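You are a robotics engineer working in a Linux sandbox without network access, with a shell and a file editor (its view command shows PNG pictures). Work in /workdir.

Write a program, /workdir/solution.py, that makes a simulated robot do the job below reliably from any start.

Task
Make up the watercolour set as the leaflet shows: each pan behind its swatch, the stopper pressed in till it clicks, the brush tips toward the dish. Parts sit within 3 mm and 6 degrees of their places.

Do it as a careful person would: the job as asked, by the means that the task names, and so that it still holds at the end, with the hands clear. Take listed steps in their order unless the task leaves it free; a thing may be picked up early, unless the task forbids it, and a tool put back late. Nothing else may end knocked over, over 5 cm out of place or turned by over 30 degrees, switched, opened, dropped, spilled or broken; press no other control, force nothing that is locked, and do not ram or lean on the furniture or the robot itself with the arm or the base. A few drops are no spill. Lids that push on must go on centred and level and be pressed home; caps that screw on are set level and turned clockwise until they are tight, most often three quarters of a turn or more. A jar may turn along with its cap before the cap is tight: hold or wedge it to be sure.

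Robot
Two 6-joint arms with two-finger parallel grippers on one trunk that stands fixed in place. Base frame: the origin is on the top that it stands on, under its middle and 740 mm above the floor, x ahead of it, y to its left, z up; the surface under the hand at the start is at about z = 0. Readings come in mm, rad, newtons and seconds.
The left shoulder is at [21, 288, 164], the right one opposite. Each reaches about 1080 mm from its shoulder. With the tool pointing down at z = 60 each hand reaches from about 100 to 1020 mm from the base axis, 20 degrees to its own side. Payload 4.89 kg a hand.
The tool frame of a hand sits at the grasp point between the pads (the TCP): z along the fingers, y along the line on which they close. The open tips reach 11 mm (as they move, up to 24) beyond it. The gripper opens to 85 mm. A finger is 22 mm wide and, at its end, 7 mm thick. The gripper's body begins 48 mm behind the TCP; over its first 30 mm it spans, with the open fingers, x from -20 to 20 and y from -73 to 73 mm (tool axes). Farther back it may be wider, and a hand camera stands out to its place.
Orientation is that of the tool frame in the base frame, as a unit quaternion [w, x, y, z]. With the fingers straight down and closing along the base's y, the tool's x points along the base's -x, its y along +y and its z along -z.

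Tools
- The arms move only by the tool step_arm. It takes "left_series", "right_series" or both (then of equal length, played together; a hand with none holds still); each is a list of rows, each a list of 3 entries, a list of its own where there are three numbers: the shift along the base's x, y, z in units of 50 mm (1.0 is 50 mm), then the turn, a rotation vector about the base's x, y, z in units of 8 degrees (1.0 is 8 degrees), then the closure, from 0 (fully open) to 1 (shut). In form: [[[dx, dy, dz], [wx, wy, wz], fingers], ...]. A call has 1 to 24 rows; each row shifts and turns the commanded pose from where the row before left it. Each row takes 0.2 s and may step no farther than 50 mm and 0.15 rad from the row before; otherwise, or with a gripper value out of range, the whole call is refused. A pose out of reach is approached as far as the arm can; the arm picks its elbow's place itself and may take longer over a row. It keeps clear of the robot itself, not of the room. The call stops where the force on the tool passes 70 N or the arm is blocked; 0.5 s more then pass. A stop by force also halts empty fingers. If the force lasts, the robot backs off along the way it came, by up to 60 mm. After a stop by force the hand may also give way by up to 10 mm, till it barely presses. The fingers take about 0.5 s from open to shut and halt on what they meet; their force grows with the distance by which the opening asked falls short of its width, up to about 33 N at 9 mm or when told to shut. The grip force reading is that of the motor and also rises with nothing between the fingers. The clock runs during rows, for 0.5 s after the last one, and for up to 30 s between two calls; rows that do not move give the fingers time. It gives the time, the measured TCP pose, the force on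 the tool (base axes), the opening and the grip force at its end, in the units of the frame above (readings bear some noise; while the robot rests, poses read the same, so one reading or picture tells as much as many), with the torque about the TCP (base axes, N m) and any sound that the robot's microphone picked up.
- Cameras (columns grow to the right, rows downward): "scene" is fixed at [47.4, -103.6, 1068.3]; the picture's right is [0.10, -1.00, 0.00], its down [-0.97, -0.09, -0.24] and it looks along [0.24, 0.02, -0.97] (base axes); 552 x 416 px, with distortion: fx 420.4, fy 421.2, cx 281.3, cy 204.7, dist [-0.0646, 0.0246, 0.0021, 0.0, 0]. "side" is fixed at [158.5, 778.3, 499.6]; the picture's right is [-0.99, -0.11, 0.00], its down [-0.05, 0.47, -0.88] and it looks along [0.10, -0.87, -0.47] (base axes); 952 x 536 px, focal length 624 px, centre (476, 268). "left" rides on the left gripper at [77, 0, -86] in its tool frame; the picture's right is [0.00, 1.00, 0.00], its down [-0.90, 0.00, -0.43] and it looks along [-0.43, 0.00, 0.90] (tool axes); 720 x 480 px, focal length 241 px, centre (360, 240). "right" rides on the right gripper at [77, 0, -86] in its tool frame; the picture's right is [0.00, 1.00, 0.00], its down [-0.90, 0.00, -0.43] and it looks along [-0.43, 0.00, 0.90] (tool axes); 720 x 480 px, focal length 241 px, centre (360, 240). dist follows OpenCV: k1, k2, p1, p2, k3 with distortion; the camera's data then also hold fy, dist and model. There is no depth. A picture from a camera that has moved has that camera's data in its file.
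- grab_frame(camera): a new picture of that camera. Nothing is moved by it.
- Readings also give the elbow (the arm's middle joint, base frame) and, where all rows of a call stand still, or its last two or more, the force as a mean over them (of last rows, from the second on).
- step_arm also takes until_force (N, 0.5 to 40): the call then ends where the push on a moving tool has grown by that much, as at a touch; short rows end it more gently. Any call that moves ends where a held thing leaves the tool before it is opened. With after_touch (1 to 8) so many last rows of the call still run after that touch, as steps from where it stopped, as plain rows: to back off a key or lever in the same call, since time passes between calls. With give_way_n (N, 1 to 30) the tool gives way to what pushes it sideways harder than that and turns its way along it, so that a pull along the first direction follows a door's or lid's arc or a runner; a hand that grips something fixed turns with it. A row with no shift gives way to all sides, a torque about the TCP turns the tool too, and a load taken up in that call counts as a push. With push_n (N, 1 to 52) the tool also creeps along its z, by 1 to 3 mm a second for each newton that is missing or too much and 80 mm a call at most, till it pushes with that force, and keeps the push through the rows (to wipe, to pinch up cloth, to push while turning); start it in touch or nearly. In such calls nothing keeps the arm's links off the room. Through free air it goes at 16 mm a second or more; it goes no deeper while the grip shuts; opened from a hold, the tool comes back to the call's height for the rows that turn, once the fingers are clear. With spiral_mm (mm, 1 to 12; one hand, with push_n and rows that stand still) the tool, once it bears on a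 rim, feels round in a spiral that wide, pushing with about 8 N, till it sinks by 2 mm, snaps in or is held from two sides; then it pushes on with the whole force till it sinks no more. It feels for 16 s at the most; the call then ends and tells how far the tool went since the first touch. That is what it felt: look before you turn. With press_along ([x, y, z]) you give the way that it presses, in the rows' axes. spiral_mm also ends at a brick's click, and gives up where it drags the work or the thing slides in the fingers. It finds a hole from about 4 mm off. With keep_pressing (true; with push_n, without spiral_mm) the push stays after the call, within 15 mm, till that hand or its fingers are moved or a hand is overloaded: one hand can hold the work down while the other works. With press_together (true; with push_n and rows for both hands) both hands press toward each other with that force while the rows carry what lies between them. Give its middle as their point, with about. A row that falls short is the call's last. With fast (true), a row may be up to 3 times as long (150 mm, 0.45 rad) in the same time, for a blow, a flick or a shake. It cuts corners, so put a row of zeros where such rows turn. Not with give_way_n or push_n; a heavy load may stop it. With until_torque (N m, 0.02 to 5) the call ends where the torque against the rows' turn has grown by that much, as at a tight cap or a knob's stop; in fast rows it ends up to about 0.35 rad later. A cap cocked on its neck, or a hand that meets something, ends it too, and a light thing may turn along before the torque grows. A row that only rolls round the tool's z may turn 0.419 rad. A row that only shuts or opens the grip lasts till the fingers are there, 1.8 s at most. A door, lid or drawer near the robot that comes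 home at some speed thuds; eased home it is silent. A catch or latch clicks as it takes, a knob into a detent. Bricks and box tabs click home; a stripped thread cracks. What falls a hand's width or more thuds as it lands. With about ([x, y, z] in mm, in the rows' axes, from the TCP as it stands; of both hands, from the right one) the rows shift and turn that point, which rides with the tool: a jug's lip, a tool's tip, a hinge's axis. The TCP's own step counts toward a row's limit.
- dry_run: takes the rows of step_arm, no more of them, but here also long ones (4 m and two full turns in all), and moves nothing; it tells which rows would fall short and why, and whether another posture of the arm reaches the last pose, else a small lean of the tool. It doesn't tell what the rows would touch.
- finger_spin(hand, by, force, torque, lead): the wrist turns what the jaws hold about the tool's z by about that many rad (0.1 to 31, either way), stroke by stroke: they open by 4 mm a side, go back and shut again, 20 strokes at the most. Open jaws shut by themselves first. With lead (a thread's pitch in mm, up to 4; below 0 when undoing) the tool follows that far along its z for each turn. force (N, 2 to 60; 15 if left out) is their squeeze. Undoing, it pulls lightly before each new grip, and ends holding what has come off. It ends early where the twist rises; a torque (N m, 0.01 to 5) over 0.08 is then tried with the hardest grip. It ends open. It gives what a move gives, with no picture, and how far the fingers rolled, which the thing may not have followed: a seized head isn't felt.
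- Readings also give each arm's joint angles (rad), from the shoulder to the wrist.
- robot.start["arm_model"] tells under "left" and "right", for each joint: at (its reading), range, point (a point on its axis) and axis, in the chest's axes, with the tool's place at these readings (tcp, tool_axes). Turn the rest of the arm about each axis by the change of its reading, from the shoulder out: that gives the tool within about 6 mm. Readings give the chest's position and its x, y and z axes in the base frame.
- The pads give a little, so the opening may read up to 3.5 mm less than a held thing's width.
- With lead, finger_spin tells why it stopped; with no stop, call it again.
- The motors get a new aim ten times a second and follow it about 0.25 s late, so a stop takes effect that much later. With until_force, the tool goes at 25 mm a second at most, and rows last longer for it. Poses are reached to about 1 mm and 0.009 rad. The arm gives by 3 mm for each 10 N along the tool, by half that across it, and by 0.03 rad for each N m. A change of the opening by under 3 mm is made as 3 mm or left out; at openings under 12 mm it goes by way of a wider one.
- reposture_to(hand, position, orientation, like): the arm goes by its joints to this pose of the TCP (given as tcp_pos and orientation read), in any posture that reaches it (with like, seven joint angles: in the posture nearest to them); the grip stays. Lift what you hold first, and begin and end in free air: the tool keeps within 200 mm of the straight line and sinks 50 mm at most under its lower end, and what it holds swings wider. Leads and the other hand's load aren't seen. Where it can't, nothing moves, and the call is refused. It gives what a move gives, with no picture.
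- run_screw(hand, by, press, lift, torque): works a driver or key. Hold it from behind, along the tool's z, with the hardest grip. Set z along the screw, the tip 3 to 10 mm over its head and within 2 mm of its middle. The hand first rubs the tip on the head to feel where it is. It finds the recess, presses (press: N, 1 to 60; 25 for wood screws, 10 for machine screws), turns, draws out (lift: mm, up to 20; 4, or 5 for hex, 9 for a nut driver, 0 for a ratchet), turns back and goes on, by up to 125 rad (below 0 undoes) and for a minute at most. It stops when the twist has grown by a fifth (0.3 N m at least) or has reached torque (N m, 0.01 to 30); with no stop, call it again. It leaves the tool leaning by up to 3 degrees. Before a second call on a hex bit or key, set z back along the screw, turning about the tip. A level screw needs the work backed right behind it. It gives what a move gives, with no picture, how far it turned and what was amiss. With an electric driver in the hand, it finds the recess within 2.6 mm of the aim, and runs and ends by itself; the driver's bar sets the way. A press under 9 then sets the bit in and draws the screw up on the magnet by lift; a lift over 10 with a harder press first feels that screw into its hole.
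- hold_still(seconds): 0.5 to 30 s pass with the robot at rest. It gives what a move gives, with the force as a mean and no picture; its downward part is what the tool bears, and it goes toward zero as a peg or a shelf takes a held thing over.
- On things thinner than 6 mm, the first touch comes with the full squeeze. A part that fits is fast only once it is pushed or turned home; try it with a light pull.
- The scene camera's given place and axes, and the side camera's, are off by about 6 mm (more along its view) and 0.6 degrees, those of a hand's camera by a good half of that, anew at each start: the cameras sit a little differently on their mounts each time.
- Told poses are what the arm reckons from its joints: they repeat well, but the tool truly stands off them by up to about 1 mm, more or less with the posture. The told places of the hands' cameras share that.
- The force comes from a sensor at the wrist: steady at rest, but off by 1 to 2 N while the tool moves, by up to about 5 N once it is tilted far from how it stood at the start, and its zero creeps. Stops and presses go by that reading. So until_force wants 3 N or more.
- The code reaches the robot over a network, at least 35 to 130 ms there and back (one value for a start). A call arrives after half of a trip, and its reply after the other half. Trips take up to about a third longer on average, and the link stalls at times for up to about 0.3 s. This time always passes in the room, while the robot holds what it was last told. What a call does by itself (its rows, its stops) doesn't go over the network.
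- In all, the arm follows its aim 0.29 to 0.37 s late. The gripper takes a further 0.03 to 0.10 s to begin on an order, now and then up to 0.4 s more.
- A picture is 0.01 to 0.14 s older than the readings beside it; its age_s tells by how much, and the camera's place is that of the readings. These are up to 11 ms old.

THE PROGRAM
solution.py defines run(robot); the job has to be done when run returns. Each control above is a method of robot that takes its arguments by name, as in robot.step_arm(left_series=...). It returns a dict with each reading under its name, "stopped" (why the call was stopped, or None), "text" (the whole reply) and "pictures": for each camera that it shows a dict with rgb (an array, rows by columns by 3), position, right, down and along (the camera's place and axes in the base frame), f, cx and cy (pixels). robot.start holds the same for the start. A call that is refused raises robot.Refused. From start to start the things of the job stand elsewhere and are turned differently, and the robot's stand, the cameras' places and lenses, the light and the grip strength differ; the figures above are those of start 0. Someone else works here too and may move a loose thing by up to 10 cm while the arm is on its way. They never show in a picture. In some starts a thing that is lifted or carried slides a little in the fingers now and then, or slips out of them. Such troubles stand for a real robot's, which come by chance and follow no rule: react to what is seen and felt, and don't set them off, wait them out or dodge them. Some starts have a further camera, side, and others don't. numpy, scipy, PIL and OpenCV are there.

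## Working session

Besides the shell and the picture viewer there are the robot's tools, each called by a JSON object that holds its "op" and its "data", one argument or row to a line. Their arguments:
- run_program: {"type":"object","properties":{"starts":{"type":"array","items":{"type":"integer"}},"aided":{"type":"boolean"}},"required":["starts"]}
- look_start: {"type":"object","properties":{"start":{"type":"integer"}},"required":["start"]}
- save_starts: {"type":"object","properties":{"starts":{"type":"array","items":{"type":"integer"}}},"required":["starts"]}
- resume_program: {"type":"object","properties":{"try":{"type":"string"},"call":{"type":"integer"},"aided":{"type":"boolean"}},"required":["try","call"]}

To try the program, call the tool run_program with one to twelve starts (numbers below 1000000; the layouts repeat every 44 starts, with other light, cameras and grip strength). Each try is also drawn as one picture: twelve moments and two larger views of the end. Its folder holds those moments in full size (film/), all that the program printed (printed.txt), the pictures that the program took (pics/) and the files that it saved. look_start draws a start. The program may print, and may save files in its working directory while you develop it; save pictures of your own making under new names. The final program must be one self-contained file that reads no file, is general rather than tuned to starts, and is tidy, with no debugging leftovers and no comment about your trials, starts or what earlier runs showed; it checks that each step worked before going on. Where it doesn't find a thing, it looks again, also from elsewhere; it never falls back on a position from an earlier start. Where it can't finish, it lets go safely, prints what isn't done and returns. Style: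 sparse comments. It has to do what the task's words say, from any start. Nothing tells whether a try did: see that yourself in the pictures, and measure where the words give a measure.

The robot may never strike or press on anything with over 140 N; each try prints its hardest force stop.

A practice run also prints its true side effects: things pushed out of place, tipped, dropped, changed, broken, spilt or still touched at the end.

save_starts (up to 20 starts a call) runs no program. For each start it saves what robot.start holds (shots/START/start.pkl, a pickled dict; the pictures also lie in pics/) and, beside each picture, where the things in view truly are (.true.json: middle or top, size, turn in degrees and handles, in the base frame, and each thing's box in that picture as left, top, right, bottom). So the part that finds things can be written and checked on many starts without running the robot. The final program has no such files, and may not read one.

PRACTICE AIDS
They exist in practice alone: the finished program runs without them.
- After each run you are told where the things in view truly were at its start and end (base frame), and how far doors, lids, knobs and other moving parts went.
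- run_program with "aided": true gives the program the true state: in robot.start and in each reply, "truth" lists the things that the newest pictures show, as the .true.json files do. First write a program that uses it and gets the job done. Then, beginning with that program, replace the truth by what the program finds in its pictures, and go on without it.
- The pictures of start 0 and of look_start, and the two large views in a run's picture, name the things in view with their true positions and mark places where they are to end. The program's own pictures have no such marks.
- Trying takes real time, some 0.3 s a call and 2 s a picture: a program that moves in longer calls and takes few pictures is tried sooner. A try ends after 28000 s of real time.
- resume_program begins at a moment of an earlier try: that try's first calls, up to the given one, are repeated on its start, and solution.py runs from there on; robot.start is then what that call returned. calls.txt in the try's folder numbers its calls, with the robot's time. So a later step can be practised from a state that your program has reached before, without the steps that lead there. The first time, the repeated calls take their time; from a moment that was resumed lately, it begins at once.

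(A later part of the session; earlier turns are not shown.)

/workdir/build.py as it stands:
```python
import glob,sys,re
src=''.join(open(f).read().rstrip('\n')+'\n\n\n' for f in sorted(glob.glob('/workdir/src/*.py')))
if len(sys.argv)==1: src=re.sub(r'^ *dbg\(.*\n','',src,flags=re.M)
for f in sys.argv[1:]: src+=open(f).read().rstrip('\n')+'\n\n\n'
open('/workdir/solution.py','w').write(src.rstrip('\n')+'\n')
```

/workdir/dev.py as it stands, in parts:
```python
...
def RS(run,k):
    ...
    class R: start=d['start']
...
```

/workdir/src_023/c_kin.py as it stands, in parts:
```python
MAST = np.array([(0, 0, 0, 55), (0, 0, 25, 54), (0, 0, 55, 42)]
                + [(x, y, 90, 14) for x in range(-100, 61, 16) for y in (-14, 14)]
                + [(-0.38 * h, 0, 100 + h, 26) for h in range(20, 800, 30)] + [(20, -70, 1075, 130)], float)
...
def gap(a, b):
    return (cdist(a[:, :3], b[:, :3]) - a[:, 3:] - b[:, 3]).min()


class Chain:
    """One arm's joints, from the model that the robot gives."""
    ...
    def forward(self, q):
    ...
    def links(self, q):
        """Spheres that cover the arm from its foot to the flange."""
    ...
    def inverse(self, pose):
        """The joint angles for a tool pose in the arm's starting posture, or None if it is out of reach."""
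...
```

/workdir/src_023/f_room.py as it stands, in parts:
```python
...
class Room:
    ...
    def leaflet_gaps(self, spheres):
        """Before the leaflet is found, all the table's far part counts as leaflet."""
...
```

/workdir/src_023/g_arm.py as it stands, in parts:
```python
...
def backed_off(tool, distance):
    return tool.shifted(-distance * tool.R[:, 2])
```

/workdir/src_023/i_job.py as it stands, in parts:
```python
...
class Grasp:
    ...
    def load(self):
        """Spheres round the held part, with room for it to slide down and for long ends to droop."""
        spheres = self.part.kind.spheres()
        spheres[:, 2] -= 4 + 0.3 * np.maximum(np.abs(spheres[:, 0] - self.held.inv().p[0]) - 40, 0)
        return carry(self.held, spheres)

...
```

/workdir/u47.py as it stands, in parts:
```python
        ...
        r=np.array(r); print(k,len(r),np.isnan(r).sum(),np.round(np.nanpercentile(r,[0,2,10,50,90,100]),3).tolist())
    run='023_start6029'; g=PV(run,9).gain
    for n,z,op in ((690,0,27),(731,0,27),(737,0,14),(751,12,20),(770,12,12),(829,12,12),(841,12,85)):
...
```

View /workdir/v/a.png

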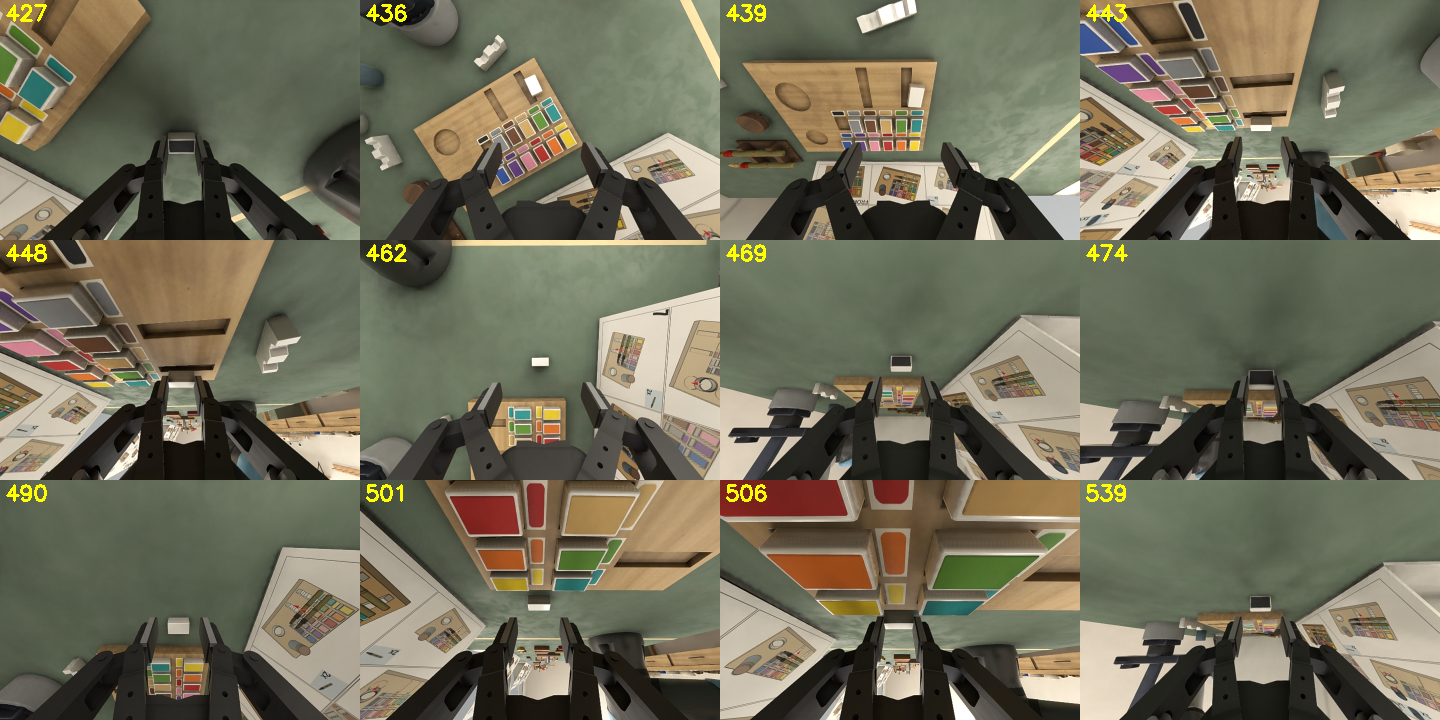

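```bash
cd /workdir && ls runs/023_start6029/pics | grep png | sort -n | sed -n 5,7p && sed -i 's/g=PV(run,9).gain/g=PV(run,int(sorted(glob.glob(f"runs\/{run}\/pics\/0[01][1-9]_left.png"))[0][-12:-9])).gain/' u47.py && python u47.py 2>&1 | tail -7; cat > solution.py <<'E'
def run(robot):
    s = robot.start
    print({k: s[k] for k in s if k in ('t', 'stopped', 'right_tcp_pos', 'right_orientation', 'right_joint angles', 'right_opening', 'left_joint angles', 'left_tcp_pos')})
E
```

```text
008_left.png
011_left.png
015_left.png
690 [ 175.25 -203.91   -0.  ] 0.84 0.0856
731 [301.86 378.92   0.  ] 0.87 0.0058
737 [282.5  420.85  -0.  ] 0.41 0.0071
751 [199.62  26.61  12.  ] 0.87 0.0229
770 [204.39  28.08  12.  ] 0.53 0.1794
829 [205.02  27.35  12.  ] 0.39 0.1688
841 [204.94  27.5   12.  ] 0.73 0.2177
```

{"op": "resume_program", "data": {
  "try": "023_start6029",
  "call": 417
}}

```text
start 6029: the program ran to its end; ended at 515 s after 0 calls; force stops 0; side effects: none; picture: runs/024_start6029/film.png
truly, at the start (base frame, mm): yellow paint pan middle [130.0, 183.0, 8.0], turned -52.0 degrees; orange paint pan middle [128.0, 234.0, 8.0], turned -81.0 degrees; red paint pan middle [316.0, 284.0, 8.0], turned -91.0 degrees; pink paint pan middle [247.0, 380.0, 8.0], turned -85.0 degrees; purple paint pan middle [367.0, 184.0, 8.0], turned -5.0 degrees; blue paint pan middle [197.0, 387.0, 8.0], turned -101.0 degrees; teal paint pan middle [262.0, 280.0, 8.0], turned -63.0 degrees; green paint pan middle [308.0, 183.0, 8.0], turned -118.0 degrees; beige paint pan middle [177.0, 281.0, 8.0], turned -101.0 degrees; brown paint pan middle [256.0, 337.0, 8.0], turned -88.0 degrees; grey paint pan middle [210.0, 169.0, 8.0], turned -114.0 degrees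; black paint pan middle [222.0, 231.0, 8.0], turned -131.0 degrees; mixing dish middle [91.0, -235.0, 9.0], turned -93.0 degrees; water pot middle [34.0, -155.0, 21.0], turned 70.0 degrees; brush rest middle [118.0, 65.0, 12.0], turned -164.0 degrees; small cane brush middle [343.0, -252.0, 24.0], turned -90.0 degrees
truly, at the end (base frame, mm): yellow paint pan middle [319.0, 108.0, 20.0], turned 90.0 degrees; orange paint pan middle [319.0, 81.0, 20.0], turned 90.0 degrees; red paint pan middle [319.0, 54.0, 20.0], turned -89.0 degrees; pink paint pan middle [319.0, 27.0, 20.0], turned -90.0 degrees; purple paint pan middle [319.0, 0.0, 20.0], turned -90.0 degrees; blue paint pan middle [319.0, -27.0, 20.0], turned -90.0 degrees; teal paint pan middle [267.0, 108.0, 20.0], turned 90.0 degrees; green paint pan middle [267.0, 81.0, 20.0], turned -90.0 degrees; beige paint pan middle [267.0, 54.0, 20.0], turned -90.0 degrees; brown paint pan middle [267.0, 27.0, 20.0], turned -91.0 degrees; grey paint pan middle [267.0, 0.0, 20.0], turned -90.0 degrees; black paint pan middle [299.0, 202.0, 10.0], turned -92.0 degrees; mixing dish middle [91.0, -235.0, 9.0], turned -93.0 degrees; water pot middle [34.0, -155.0, 21.0], turned 70.0 degrees; brush rest middle [118.0, 65.0, 12.0], turned -164.0 degrees; small cane brush middle [315.0, -251.0, 17.0], turned -119.0 degrees
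{'stopped': None, 't': 514.9, 'left_tcp_pos': [429.9, 297.1, 430.0], 'left_joint angles': [-0.031, -0.269, 0.0, 1.585, 1.314, 1.571, -0.033], 'right_tcp_pos': [299.7, 134.3, 51.8], 'right_orientation': [-0.333, 0.621, 0.626, 0.334], 'right_opening': 36.7, 'right_joint angles': [0.654, 0.648, 0.0, 2.302, 3.688, 0.85, 2.508]}
```

```bash
cd /workdir && python build.py && cat > u48.py <<'E'
from rp import *
d=geo.load(1); ch=Chain(d['arm_model']['right'],d['chest position'],d['chest axes'])
q=np.array([0.654,0.648,2.302,3.688,0.85,2.508]); T,pts,_=ch.forward(q); print(T.p,T.R[:,2]); print(pts.round())
J=RS(glob.glob('runs/019_start45')[0][5:],0); r=J.room; print('leaflet',r.leaflet.p,np.degrees(r.leaflet.yaw),r.far,r.right)
for back in (-42,-20,0):
    qq=ch.inverse(backed_off(T,back)); Lk=ch.links(qq)
    print(back,'low',(Lk[5:,2]-Lk[5:,3]).round().astype(int).tolist()); print('  leaflet',r.leaflet_gaps(Lk[19:]).round().astype(int).tolist(),'mast',round(gap(Lk[5:],MAST)))
E
python u48.py; grep -n "small cane" /dev/null; ls runs/024_start6029/film
```

```text
[300.14 133.97  51.02] [-0.    0.83 -0.56]
[[  60. -420.  164.]
 [ -24. -310.  164.]
 [ 259. -258.  503.]
 [ 319. -213.  118.]
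 [ 241. -112.  118.]
 [ 300.   16.  130.]]
leaflet [407.    72.09   0.03] -1.6901481678363872 644.0 -576.0
-42 low [102, 102, 102, 102, 112, 147, 182, 216, 251, 286, 320, 355, 390, 424, 414, 414, 414, 414, 434, 396, 358, 319, 281, 242, 204, 165, 127, 88, 50, 49, 49, 49, 49, 49, 39, 66, 92, 119, 127, 106, 85, 64]
  leaflet [371, 344, 320, 300, 320, 295, 270, 244, 219, 194, 169, 144, 119, 94, 69, 65, 76, 94, 114, 135, 136, 133, 130, 126, 130, 120, 110, 100] mast 136
-20 low [102, 102, 102, 102, 112, 148, 185, 221, 257, 293, 330, 366, 402, 438, 428, 428, 428, 428, 448, 410, 371, 333, 294, 256, 218, 179, 141, 102, 64, 63, 63, 63, 63, 63, 53, 79, 105, 131, 139, 118, 97, 76]
  leaflet [380, 355, 333, 316, 336, 311, 286, 261, 236, 211, 186, 162, 137, 112, 88, 86, 92, 105, 124, 144, 145, 141, 137, 132, 136, 126, 116, 106] mast 140
0 low [102, 102, 102, 102, 112, 150, 187, 225, 263, 300, 338, 376, 413, 451, 441, 441, 441, 441, 461, 423, 384, 346, 307, 269, 230, 192, 153, 115, 76, 75, 75, 75, 75, 75, 66, 91, 117, 142, 150, 129, 108, 87]
  leaflet [390, 367, 347, 332, 352, 327, 303, 278, 253, 228, 203, 179, 154, 130, 107, 106, 108, 118, 133, 152, 154, 148, 143, 137, 141, 131, 121, 111] mast 146
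00_0s.png
01_25s.png
02_63s.png
03_83s.png
04_116s.png
05_147s.png
06_187s.png
07_235s.png
08_293s.png
09_344s.png
10_431s.png
11_515s.png
```

View /workdir/runs/024_start6029/film.png

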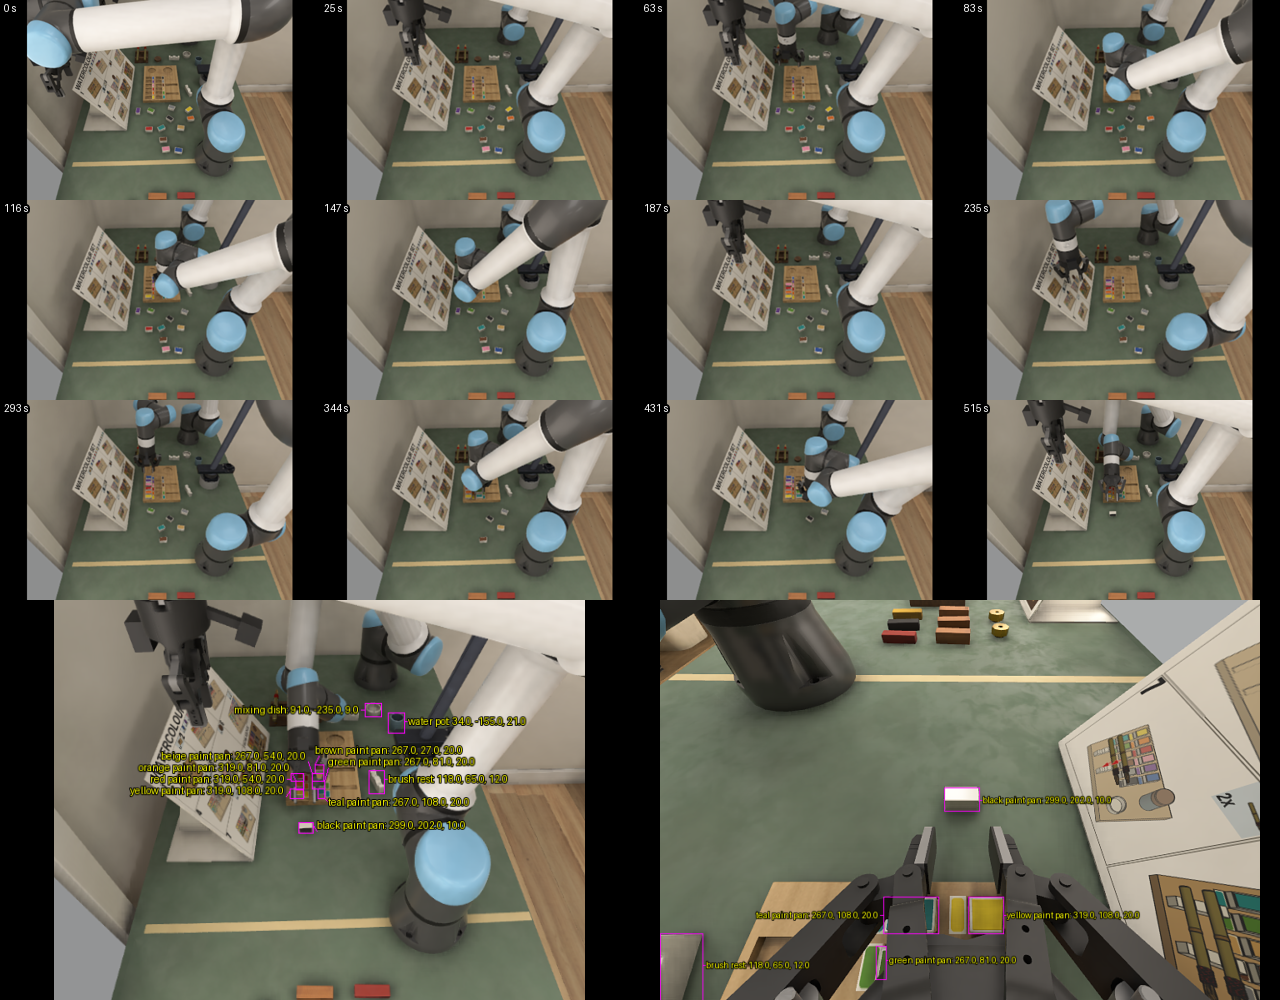

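```bash
cd /workdir && ls && wc -l src/* solution.py && cat build.py && cat src/a_base.py
```

```text
ba0.pkl
build.py
cal.pkl
col.pkl
dev.py
dryS.pkl
ed.py
exp1.py
exp2.py
exp3.py
exp3b.py
explib.py
geo.py
mont.py
off.py
old_view.py
pics
rp.py
runs
shots
show.py
solution.py
src
src_014
src_015
src_017
src_018
src_020
src_021
src_023
st.py
start0
t1.py
t2.py
t3.py
t4.py
t5.py
t6.py
t7.py
t8.py
t9.py
t_ba.py
t_col.py
t_dim.py
t_leaf.py
t_mask.py
t_mast.py
tr.sh
u1.py
u10.py
u11.py
u12.py
u13.py
u14.py
u15.py
u16.py
u17.py
u18.py
u19.py
u2.py
u20.py
u21.py
u22.py
u23.py
u24.py
u25.py
u26.py
u27.py
u28.py
u29.py
u3.py
u30.py
u31.py
u32.py
u33.py
u34.py
u35.py
u36.py
u37.py
u38.py
u39.py
u4.py
u40.py
u41.py
u42.py
u43.py
u44.py
u45.py
u46.py
u47.py
u48.py
u5.py
u6.py
u7.py
u8.py
u9.py
v
x1.py
x2.py
x3.py
x4.py
x5.py
xdbg.py
xdrop.py
   116 src/a_base.py
   189 src/b_view.py
    81 src/c_kin.py
   176 src/d_edges.py
   301 src/e_find.py
   215 src/f_room.py
   127 src/g_arm.py
   259 src/h_eyes.py
   409 src/i_job.py
  1870 solution.py
  3743 total
import glob,sys,re
src=''.join(open(f).read().rstrip('\n')+'\n\n\n' for f in sorted(glob.glob('/workdir/src/*.py')))
if len(sys.argv)==1: src=re.sub(r'^ *dbg\(.*\n','',src,flags=re.M)
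for f in sys.argv[1:]: src+=open(f).read().rstrip('\n')+'\n\n\n'
open('/workdir/solution.py','w').write(src.rstrip('\n')+'\n')
"""Make up the watercolour set in the order of its leaflet.

Lengths are in mm and angles in rad, in the robot's base frame. The tray and each part have a frame of
their own, with its origin under the middle; parts are gripped across their y axis.
"""
import copy
import itertools
import math
from collections import Counter
from contextlib import suppress
from dataclasses import dataclass, field

import cv2
import numpy as np
from scipy.optimize import linear_sum_assignment
from scipy.spatial.distance import cdist
from scipy.spatial.transform import Rotation

PI = math.pi
UP = np.array([0.0, 0.0, 1.0])
HANDS = ('left', 'right')

# The tray: x runs from the yellow swatch toward the pot, y from the brushes toward the back row.
TRAY_SIZE = (256, 182, 18)
TRAY_TOP, FLOOR = 18.0, 12.0
WELLS = [(-107.9 + 27 * i, y) for y in (63.9, 11.9) for i in range(6)]
SWATCH_OFFSET = -22.75
SLOTS = [(-87.8, -52.9), (-25.9, -52.9)]
POT_RECESS, DISH_RECESS = (88.0, 48.0), (88.0, -40.0)
NOTCHES = [(-35.0, -38.0), (-35.0, -68.0)]
NOTCH_FLOOR, STAND_FLOOR, PLUG = FLOOR + 18, 18.0, 8.0
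LEAFLET_WIDTH, LEAFLET_HEIGHT, LEAFLET_SLOPE = 418, 268, math.radians(59)

FAR_WALL, RIGHT_WALL = 640.0, -520.0
ON_TABLE = np.array([4, 4, 0.01, 1e-4, 1e-4, 0.1])
ANYHOW = np.array([4, 4, 5, 0.2, 0.2, 0.1])

CAMERA_AT = np.array([77.0, 0.0, -86.0])
CAMERA_TILT = math.radians(25.5)


def rot(v):
    return cv2.Rodrigues(np.asarray(v, float))[0]


def rotvec(R):
    return Rotation.from_matrix(R).as_rotvec()


def rz(a):
    return rot([0, 0, a])


def norm(v):
    return np.linalg.norm(v, axis=-1)


def unit(v):
    v = np.asarray(v, float)
    return v / np.maximum(norm(v), 1e-9)[..., None]


def wrap(a, period=2 * PI):
    return (a + period / 2) % period - period / 2


def corners(xs, ys, zs):
    return np.array(list(itertools.product(xs, ys, zs)), float)


@dataclass
class Pose:
    p: np.ndarray
    R: np.ndarray = field(default_factory=lambda: np.eye(3))

    def __post_init__(self):
        self.p = np.array(self.p, float)

    def __call__(self, points):
        return np.asarray(points, float) @ self.R.T + self.p

    def __matmul__(self, other):
        return Pose(self(other.p), self.R @ other.R)

    def inv(self):
        return Pose(-self.p @ self.R, self.R.T)

    def shifted(self, d):
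        return Pose(self.p + d, self.R)

    def at_height(self, z):
        return Pose([self.p[0], self.p[1], z], self.R)

    @property
    def yaw(self):
        return math.atan2(self.R[1, 0] - self.R[0, 1], self.R[0, 0] + self.R[1, 1])

    @property
    def tilt(self):
        return math.acos(min(1.0, max(-1.0, self.R[2, 2])))


def flat(x, y, z=0.0, yaw=0.0):
    return Pose([x, y, z], rz(yaw))


def pointing_down(yaw=0.0, lean=0.0):
    """Tool axes. At yaw 0 the camera is on the robot's side; a lean above 0 lowers it."""
    return rz(yaw) @ rot([0, -lean, 0]) @ np.diag([-1.0, 1.0, -1.0])


def tip_reach(opening):
    """How far the finger tips stand beyond the TCP."""
    return math.sqrt(57.15 ** 2 - (opening / 2 - 5) ** 2) - 32.9
```

```bash
cd /workdir && cat src/b_view.py src/c_kin.py
```

```text
TABLE_COLOUR = np.array([0.86, 1.0, 0.88], np.float32)


def hand_outline(opening):
    """Convex pieces, in the tool frame, that cover the gripper as its own camera sees it."""
    t, h = tip_reach(opening) - 3, opening / 2
    pieces = [corners((-20, 20), (-40, 40), (-50, -84))]
    for s in (1, -1):
        end = corners((-11, 11), (s * h, s * (h + 7)), (t,))
        root = corners((-11, 11), (s * h, s * (h + 14)), (t - 38,))
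        knuckle = corners((-18, 18), (s * (h - 1), s * (h + 19)), (t - 46,))
        elbow = corners((-14, 14), (s * (h + 20), s * (h + 33)), (t - 53,))
        foot = corners((-18, 18), (s * 4, s * (62 + 0.3 * h)), (-75,))
        pieces += [np.r_[end, root], np.r_[root, knuckle], np.r_[knuckle, elbow, foot]]
    return pieces


class View:
    """A hand camera's picture, in colours that make the table's green 1 and white neutral."""

    def __init__(self, picture, hand, mount, opening, links, gain=None, leaflet=None):
        rgb = np.asarray(picture['rgb'], np.float32)
        self.hand, self.opening, self.links, self.leaflet = hand, opening, links, leaflet
        self.size = np.array(rgb.shape[1::-1])
        self.f = np.array([picture['f'], picture.get('fy', picture['f'])], float)
        self.c = np.array([picture['cx'], picture['cy']], float)
        if np.any(picture.get('dist', 0)):
            K = np.array([[self.f[0], 0, self.c[0]], [0, self.f[1], self.c[1]], [0, 0, 1]])
            rgb = cv2.undistort(rgb, K, np.asarray(picture['dist'], float))
        axes = np.array([picture['right'], picture['down'], picture['along']], float)
        self.told = Pose(picture['position'], Rotation.from_matrix(axes.T).as_matrix())
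        c, s = math.cos(CAMERA_TILT), math.sin(CAMERA_TILT)
        self.tool = self.told @ Pose(CAMERA_AT, np.array([[0, -c, -s], [1, 0, 0], [0, -s, c]])).inv()
        self.gain = self.table_gain(rgb, gain)
        self.img = np.maximum(rgb, 4) * self.gain
        self.set_mount(mount)

    @staticmethod
    def table_gain(rgb, earlier):
        px = cv2.blur(rgb, (5, 5))[::4, ::4].reshape(-1, 3) + 1
        px = px[px[:, 1] > 35]
        if earlier is None:
            green = px[px[:, 1] ** 2 > 1.2 * px[:, 0] * px[:, 2]]
            green = green[green[:, 0] < 1.08 * green[:, 1]]
            return TABLE_COLOUR / np.median(green if len(green) > 200 else px, 0)
        n = px * earlier / TABLE_COLOUR
        green = n[(np.abs(np.log(n[:, ::2] / n[:, 1:2])) < 0.06).all(1), 1]
        return earlier / np.float32(np.median(green)) if len(green) > 1500 else earlier

    def set_mount(self, mount):
        self.mount, self.camera = mount, self.told @ Pose(mount[:3], rot(mount[3:]))
        self.C = self.camera.p
        self._depth = None

    def local(self, points):
        return (np.asarray(points, float) - self.C) @ self.camera.R

    def project(self, points):
        q = self.local(points)
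        return q[..., :2] / np.maximum(q[..., 2:], 1e-2) * self.f + self.c

    def ray(self, uv):
        q = (np.asarray(uv, float) - self.c) / self.f
        return unit(np.concatenate([q, np.ones_like(q[..., :1])], -1) @ self.camera.R.T)

    def sample(self, uv):
        grid = np.clip(uv, -9, 9999).astype(np.float32).reshape(len(uv), -1, 2)
        out = cv2.remap(self.img, grid, None, cv2.INTER_LINEAR, borderMode=cv2.BORDER_REPLICATE)
        return out.reshape(uv.shape[:-1] + (3,))

    @property
    def depth(self):
        """How far each pixel sees before the robot or the leaflet is in the way."""
        if self._depth is None:
            w, h = map(int, self.size)
            rays = self.ray(np.stack(np.meshgrid(np.arange(3, w, 6), np.arange(3, h, 6)), -1))
            to = self.links[:, :3] - self.C
            along = rays @ to.T
            half = along ** 2 - norm(to) ** 2 + (self.links[:, 3] + 3) ** 2
            depth = np.where((half > 0) & (along > 0), along - np.sqrt(np.abs(half)), 2000).min(-1)
            if self.leaflet is not None:
                origin, rays = self.leaflet.inv()(self.C), rays @ self.leaflet.R
                normal = np.array([-math.sin(LEAFLET_SLOPE), 0, math.cos(LEAFLET_SLOPE)])
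                t = (3 - origin @ normal) / np.minimum(rays @ normal, -1e-3)
                hit = origin + t[..., None] * rays
                on = (np.abs(hit[..., 1]) < LEAFLET_WIDTH / 2 + 4) & (hit[..., 2] < LEAFLET_HEIGHT + 8) & (t > 0)
                depth = np.where(on, np.minimum(t, depth), depth)
            depth = cv2.resize(depth.astype(np.float32), (w, h), interpolation=cv2.INTER_NEAREST)
            self._depth = depth = cv2.erode(depth, np.ones((5, 5), np.uint8))
            depth[:3] = depth[-3:] = depth[:, :3] = depth[:, -3:] = 0
            for piece in hand_outline(self.opening):
                self.hide(self.tool(piece))
        return self._depth

    def hide(self, points):
        hull = cv2.convexHull(np.clip(self.project(points), -4000, 4000).round().astype(np.int32))
        cv2.fillConvexPoly(self.depth, hull, 0)
        cv2.polylines(self.depth, [hull], True, 0, 4)

    def without(self, solids):
        """A copy in which some convex solids count as hidden."""
        depth, view = self.depth.copy(), copy.copy(self)
        view._depth = depth
        for solid in solids:
            if self.local(solid)[:, 2].min() > 20:
                view.hide(solid)
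        return view

    def sees(self, points):
        x, y = np.clip(self.project(points), 0, self.size - 1).round().astype(int).T
        return (self.depth[y, x] > norm(points - self.C)) & (self.local(points)[:, 2] > 20)


class TopView:
    """Pictures fused on a level plane, with the colour measures that tell the parts apart."""

    def __init__(self, views, window, z, res):
        x0, y0, x1, y1 = window
        self.origin, self.res = np.array([x0, y0], float), res
        size = (int((x1 - x0) / res) + 1, int((y1 - y0) / res) + 1)
        total, weight = np.zeros(size[::-1] + (3,), np.float32), np.zeros(size[::-1], np.float32)
        xs, ys = (x0 + res * np.arange(size[0]))[None], (y0 + res * np.arange(size[1]))[:, None]
        for v in views:
            K = np.array([[v.f[0], 0, v.c[0]], [0, v.f[1], v.c[1]], [0, 0, 1]])
            plane = v.camera.R.T @ np.c_[[res, 0, 0], [0, res, 0], np.array([x0, y0, z]) - v.C]
            ahead = plane[2, 0] * (xs - x0) / res + plane[2, 1] * (ys - y0) / res + plane[2, 2] > 5
            far = np.sqrt((xs - v.C[0]) ** 2 + (ys - v.C[1]) ** 2 + (z - v.C[2]) ** 2).astype(np.float32)
            depth = cv2.warpPerspective(v.depth, K @ plane, size, flags=cv2.WARP_INVERSE_MAP | cv2.INTER_NEAREST)
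            w = (ahead & (depth > far)) * (300 / far) ** 6
            rgb = cv2.warpPerspective(v.img, K @ plane, size, flags=cv2.WARP_INVERSE_MAP | cv2.INTER_LINEAR)
            total += rgb * w[..., None]
            weight += w
        self.seen = (weight > 2e-3).astype(np.float32)
        self.rgb = np.where(self.seen[..., None] > 0, total / np.maximum(weight, 1e-9)[..., None], TABLE_COLOUR)
        r, g, b = cv2.split(np.log(self.rgb))
        self.white = np.minimum(np.minimum(r, g), b)
        self.light, self.red, self.blue = g, r - g, b - g

    def at(self, img, points):
        xy = ((np.asarray(points)[..., :2] - self.origin) / self.res).astype(np.float32)
        return cv2.remap(img.astype(np.float32), xy.reshape(1, -1, 2), None, cv2.INTER_LINEAR).reshape(xy.shape[:-1])

    def like(self, red, blue, width):
        return np.exp(-0.5 * ((self.red - red) ** 2 + (self.blue - blue) ** 2) / width ** 2).astype(np.float32)

    @property
    def table(self):
        return self.like(*np.log(TABLE_COLOUR[::2]), 0.07) * self.seen

    def ring(self, img, inner, outer):
        n = int(outer / self.res) + 1
        r = np.hypot(*np.mgrid[-n:n + 1, -n:n + 1]) * self.res
        kernel = (np.clip((outer - r) / self.res + 0.5, 0, 1) * np.clip((r - inner) / self.res + 0.5, 0, 1))
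        return cv2.filter2D(img, -1, (kernel / kernel.sum()).astype(np.float32))

    def sweep(self, score, maps, yaws):
        """The best of score(box) over the yaws; box(i, x, y, w, h) is map i's mean over a turned box."""
        h, w = self.seen.shape
        best, best_yaw = np.full((h, w), -9, np.float32), np.zeros((h, w), np.float32)
        for yaw in yaws:
            c, s = abs(math.cos(yaw)), abs(math.sin(yaw))
            size = (int(w * c + h * s) + 2, int(w * s + h * c) + 2)
            M = cv2.getRotationMatrix2D((w / 2, h / 2), math.degrees(yaw), 1)
            M[:, 2] += (size[0] - w) / 2, (size[1] - h) / 2
            turned = [cv2.warpAffine(m, M, size) for m in maps]
            means = {}

            def box(i, x, y, bw, bh):
                if (i, bw, bh) not in means:
                    means[i, bw, bh] = cv2.blur(turned[i], tuple(int(d / self.res) // 2 * 2 + 1 for d in (bw, bh)))
                shift = np.array([[1, 0, -x / self.res], [0, 1, -y / self.res]])
                return cv2.warpAffine(means[i, bw, bh], shift, size)

            found = cv2.warpAffine(score(box), M, (w, h), flags=cv2.WARP_INVERSE_MAP | cv2.INTER_LINEAR)
            best_yaw[found > best] = yaw
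            np.maximum(best, found, out=best)
        return best, best_yaw

    def peaks(self, score, yaw, least, apart, count):
        score, found = score.copy(), []
        for _ in range(count):
            _, top, _, at = cv2.minMaxLoc(score)
            if top < least:
                break
            found.append((top, *(self.origin + self.res * np.array(at)), 0.0 if yaw is None else float(yaw[at[::-1]])))
            cv2.circle(score, at, int(apart / self.res), -9, -1)
        return found


MAST = np.array([(0, 0, 0, 55), (0, 0, 25, 54), (0, 0, 55, 42)]
                + [(x, y, 90, 14) for x in range(-100, 61, 16) for y in (-14, 14)]
                + [(-0.38 * h, 0, 100 + h, 26) for h in range(20, 800, 30)] + [(20, -70, 1075, 130)], float)


def hand_spheres(opening):
    """Spheres (x, y, z, radius) that cover the fingers, the gripper's body and its camera, in the tool frame."""
    t, h = tip_reach(opening), opening / 2
    spheres = [(0, 0, -95, 41), (0, 0, -125, 41), (82, 0, -96, 30), (52, 0, -116, 20)]
    for s in (1, -1):
        spheres += [(x, s * (h + 3.5), t - z, 4) for x in (-8, 0, 8) for z in (4, 11, 19)]
        spheres += [(x, s * (h + y), t - z, r) for x in (-5, 5)
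                    for y, z, r in ((8, 11, 4), (9.5, 18, 4.5), (7, 28, 7), (9, 42, 13), (16, 58, 16))]
        spheres += [(0, s * 14, -70, 23), (0, s * (h / 2 + 26), -72, 22)]
    return np.array(spheres, float)


def carry(pose, spheres):
    return np.c_[pose(spheres[:, :3]), spheres[:, 3]]


def gap(a, b):
    return (cdist(a[:, :3], b[:, :3]) - a[:, 3:] - b[:, 3]).min()


class Chain:
    """One arm's joints, from the model that the robot gives."""
    RODS = [(74, 2), (62, 3), (62, 4), (52, 10), (62, 4), (42, 11), (43, 5), (43, 4), (43, 4)]
    SHOULDER, WRIST = slice(0, 13), slice(34, None)

    def __init__(self, model, chest, chest_axes):
        self.keep = keep = [i for i, a in enumerate(model['axis']) if np.linalg.norm(a) > 0.5]
        B = np.asarray(chest_axes, float)
        self.q0 = np.asarray(model['at'], float)[keep]
        self.range = np.asarray(model['range'], float)[keep]
        self.point = np.asarray(model['point'], float)[keep] @ B + chest
        self.axis = unit(np.asarray(model['axis'], float)[keep] @ B)
        self.tcp = np.asarray(model['tcp'], float) @ B + chest
        self.tool = Rotation.from_matrix((np.asarray(model['tool_axes'], float) @ B).T).as_matrix()
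        self.rod, self.share, self.radius = map(np.array, zip(*[
            (i, k / (n - 1), r) for i, (r, n) in enumerate(self.RODS) for k in range(n)]))

    def forward(self, q):
        R, t = np.eye(3), np.zeros(3)
        points, axes = np.empty((6, 3)), np.empty((6, 3))
        for i in range(6):
            points[i], axes[i] = R @ self.point[i] + t, R @ self.axis[i]
            R = R @ rot(self.axis[i] * (q[i] - self.q0[i]))
            t = points[i] - R @ self.point[i]
        return Pose(R @ self.tcp + t, R @ self.tool), points, axes

    def links(self, q):
        """Spheres that cover the arm from its foot to the flange."""
        _, points, axes = self.forward(q)
        foot, shoulder, elbow, wrist1, wrist2, flange = points
        knee = wrist2 + (flange - wrist2) @ axes[4] * axes[4]
        out, across, back, up = unit([shoulder - foot, wrist2 - wrist1, wrist2 - knee, knee - flange])
        a, b = np.array([(foot * [1, 1, 0.05], foot * [1, 1, 0.3]), (foot * [1, 1, 0.55], foot + 15 * UP),
                         (foot, shoulder + 12 * out), (shoulder, elbow + 131 * out), (elbow + 143 * out, elbow),
                         (elbow, wrist1), (wrist1 - 14 * across, wrist2), (wrist2 + 14 * back, knee),
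                         (knee + 14 * up, flange)])[self.rod].transpose(1, 0, 2)
        return np.c_[a + self.share[:, None] * (b - a), self.radius]

    def inverse(self, pose):
        """The joint angles for a tool pose in the arm's starting posture, or None if it is out of reach."""
        q = self.q0.copy()
        now, then = pose([0, 0, -242]) - self.point[0], self.tcp - 242 * self.tool[:, 2] - self.point[0]
        swing = wrap(math.atan2(now[1], now[0]) - math.atan2(then[1], then[0]))
        q[0] += swing * self.axis[0, 2]
        q[5] += wrap(Pose(pose.p, pose.R @ self.tool.T).yaw - swing) * self.axis[5, 2]
        for _ in range(16):
            tool, points, axes = self.forward(q)
            err = np.r_[pose.p - tool.p, 200 * cv2.Rodrigues(pose.R @ tool.R.T)[0].ravel()]
            if np.abs(err).max() < 0.5:
                q[5] = wrap(q[5])
                inside = (q > self.range[:, 0] + 0.06).all() and (q < self.range[:, 1] - 0.06).all()
                return q if inside and q[2] > 0.3 and 0.35 < q[4] * np.sign(self.q0[4]) < 2.8 else None
            J = np.r_[np.cross(axes, tool.p - points).T, 200 * axes.T]
            dq = np.linalg.solve(J.T @ J + 20 * np.eye(6), J.T @ err)
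            q += dq / max(1, np.abs(dq).max() / 0.5)
        return None
```

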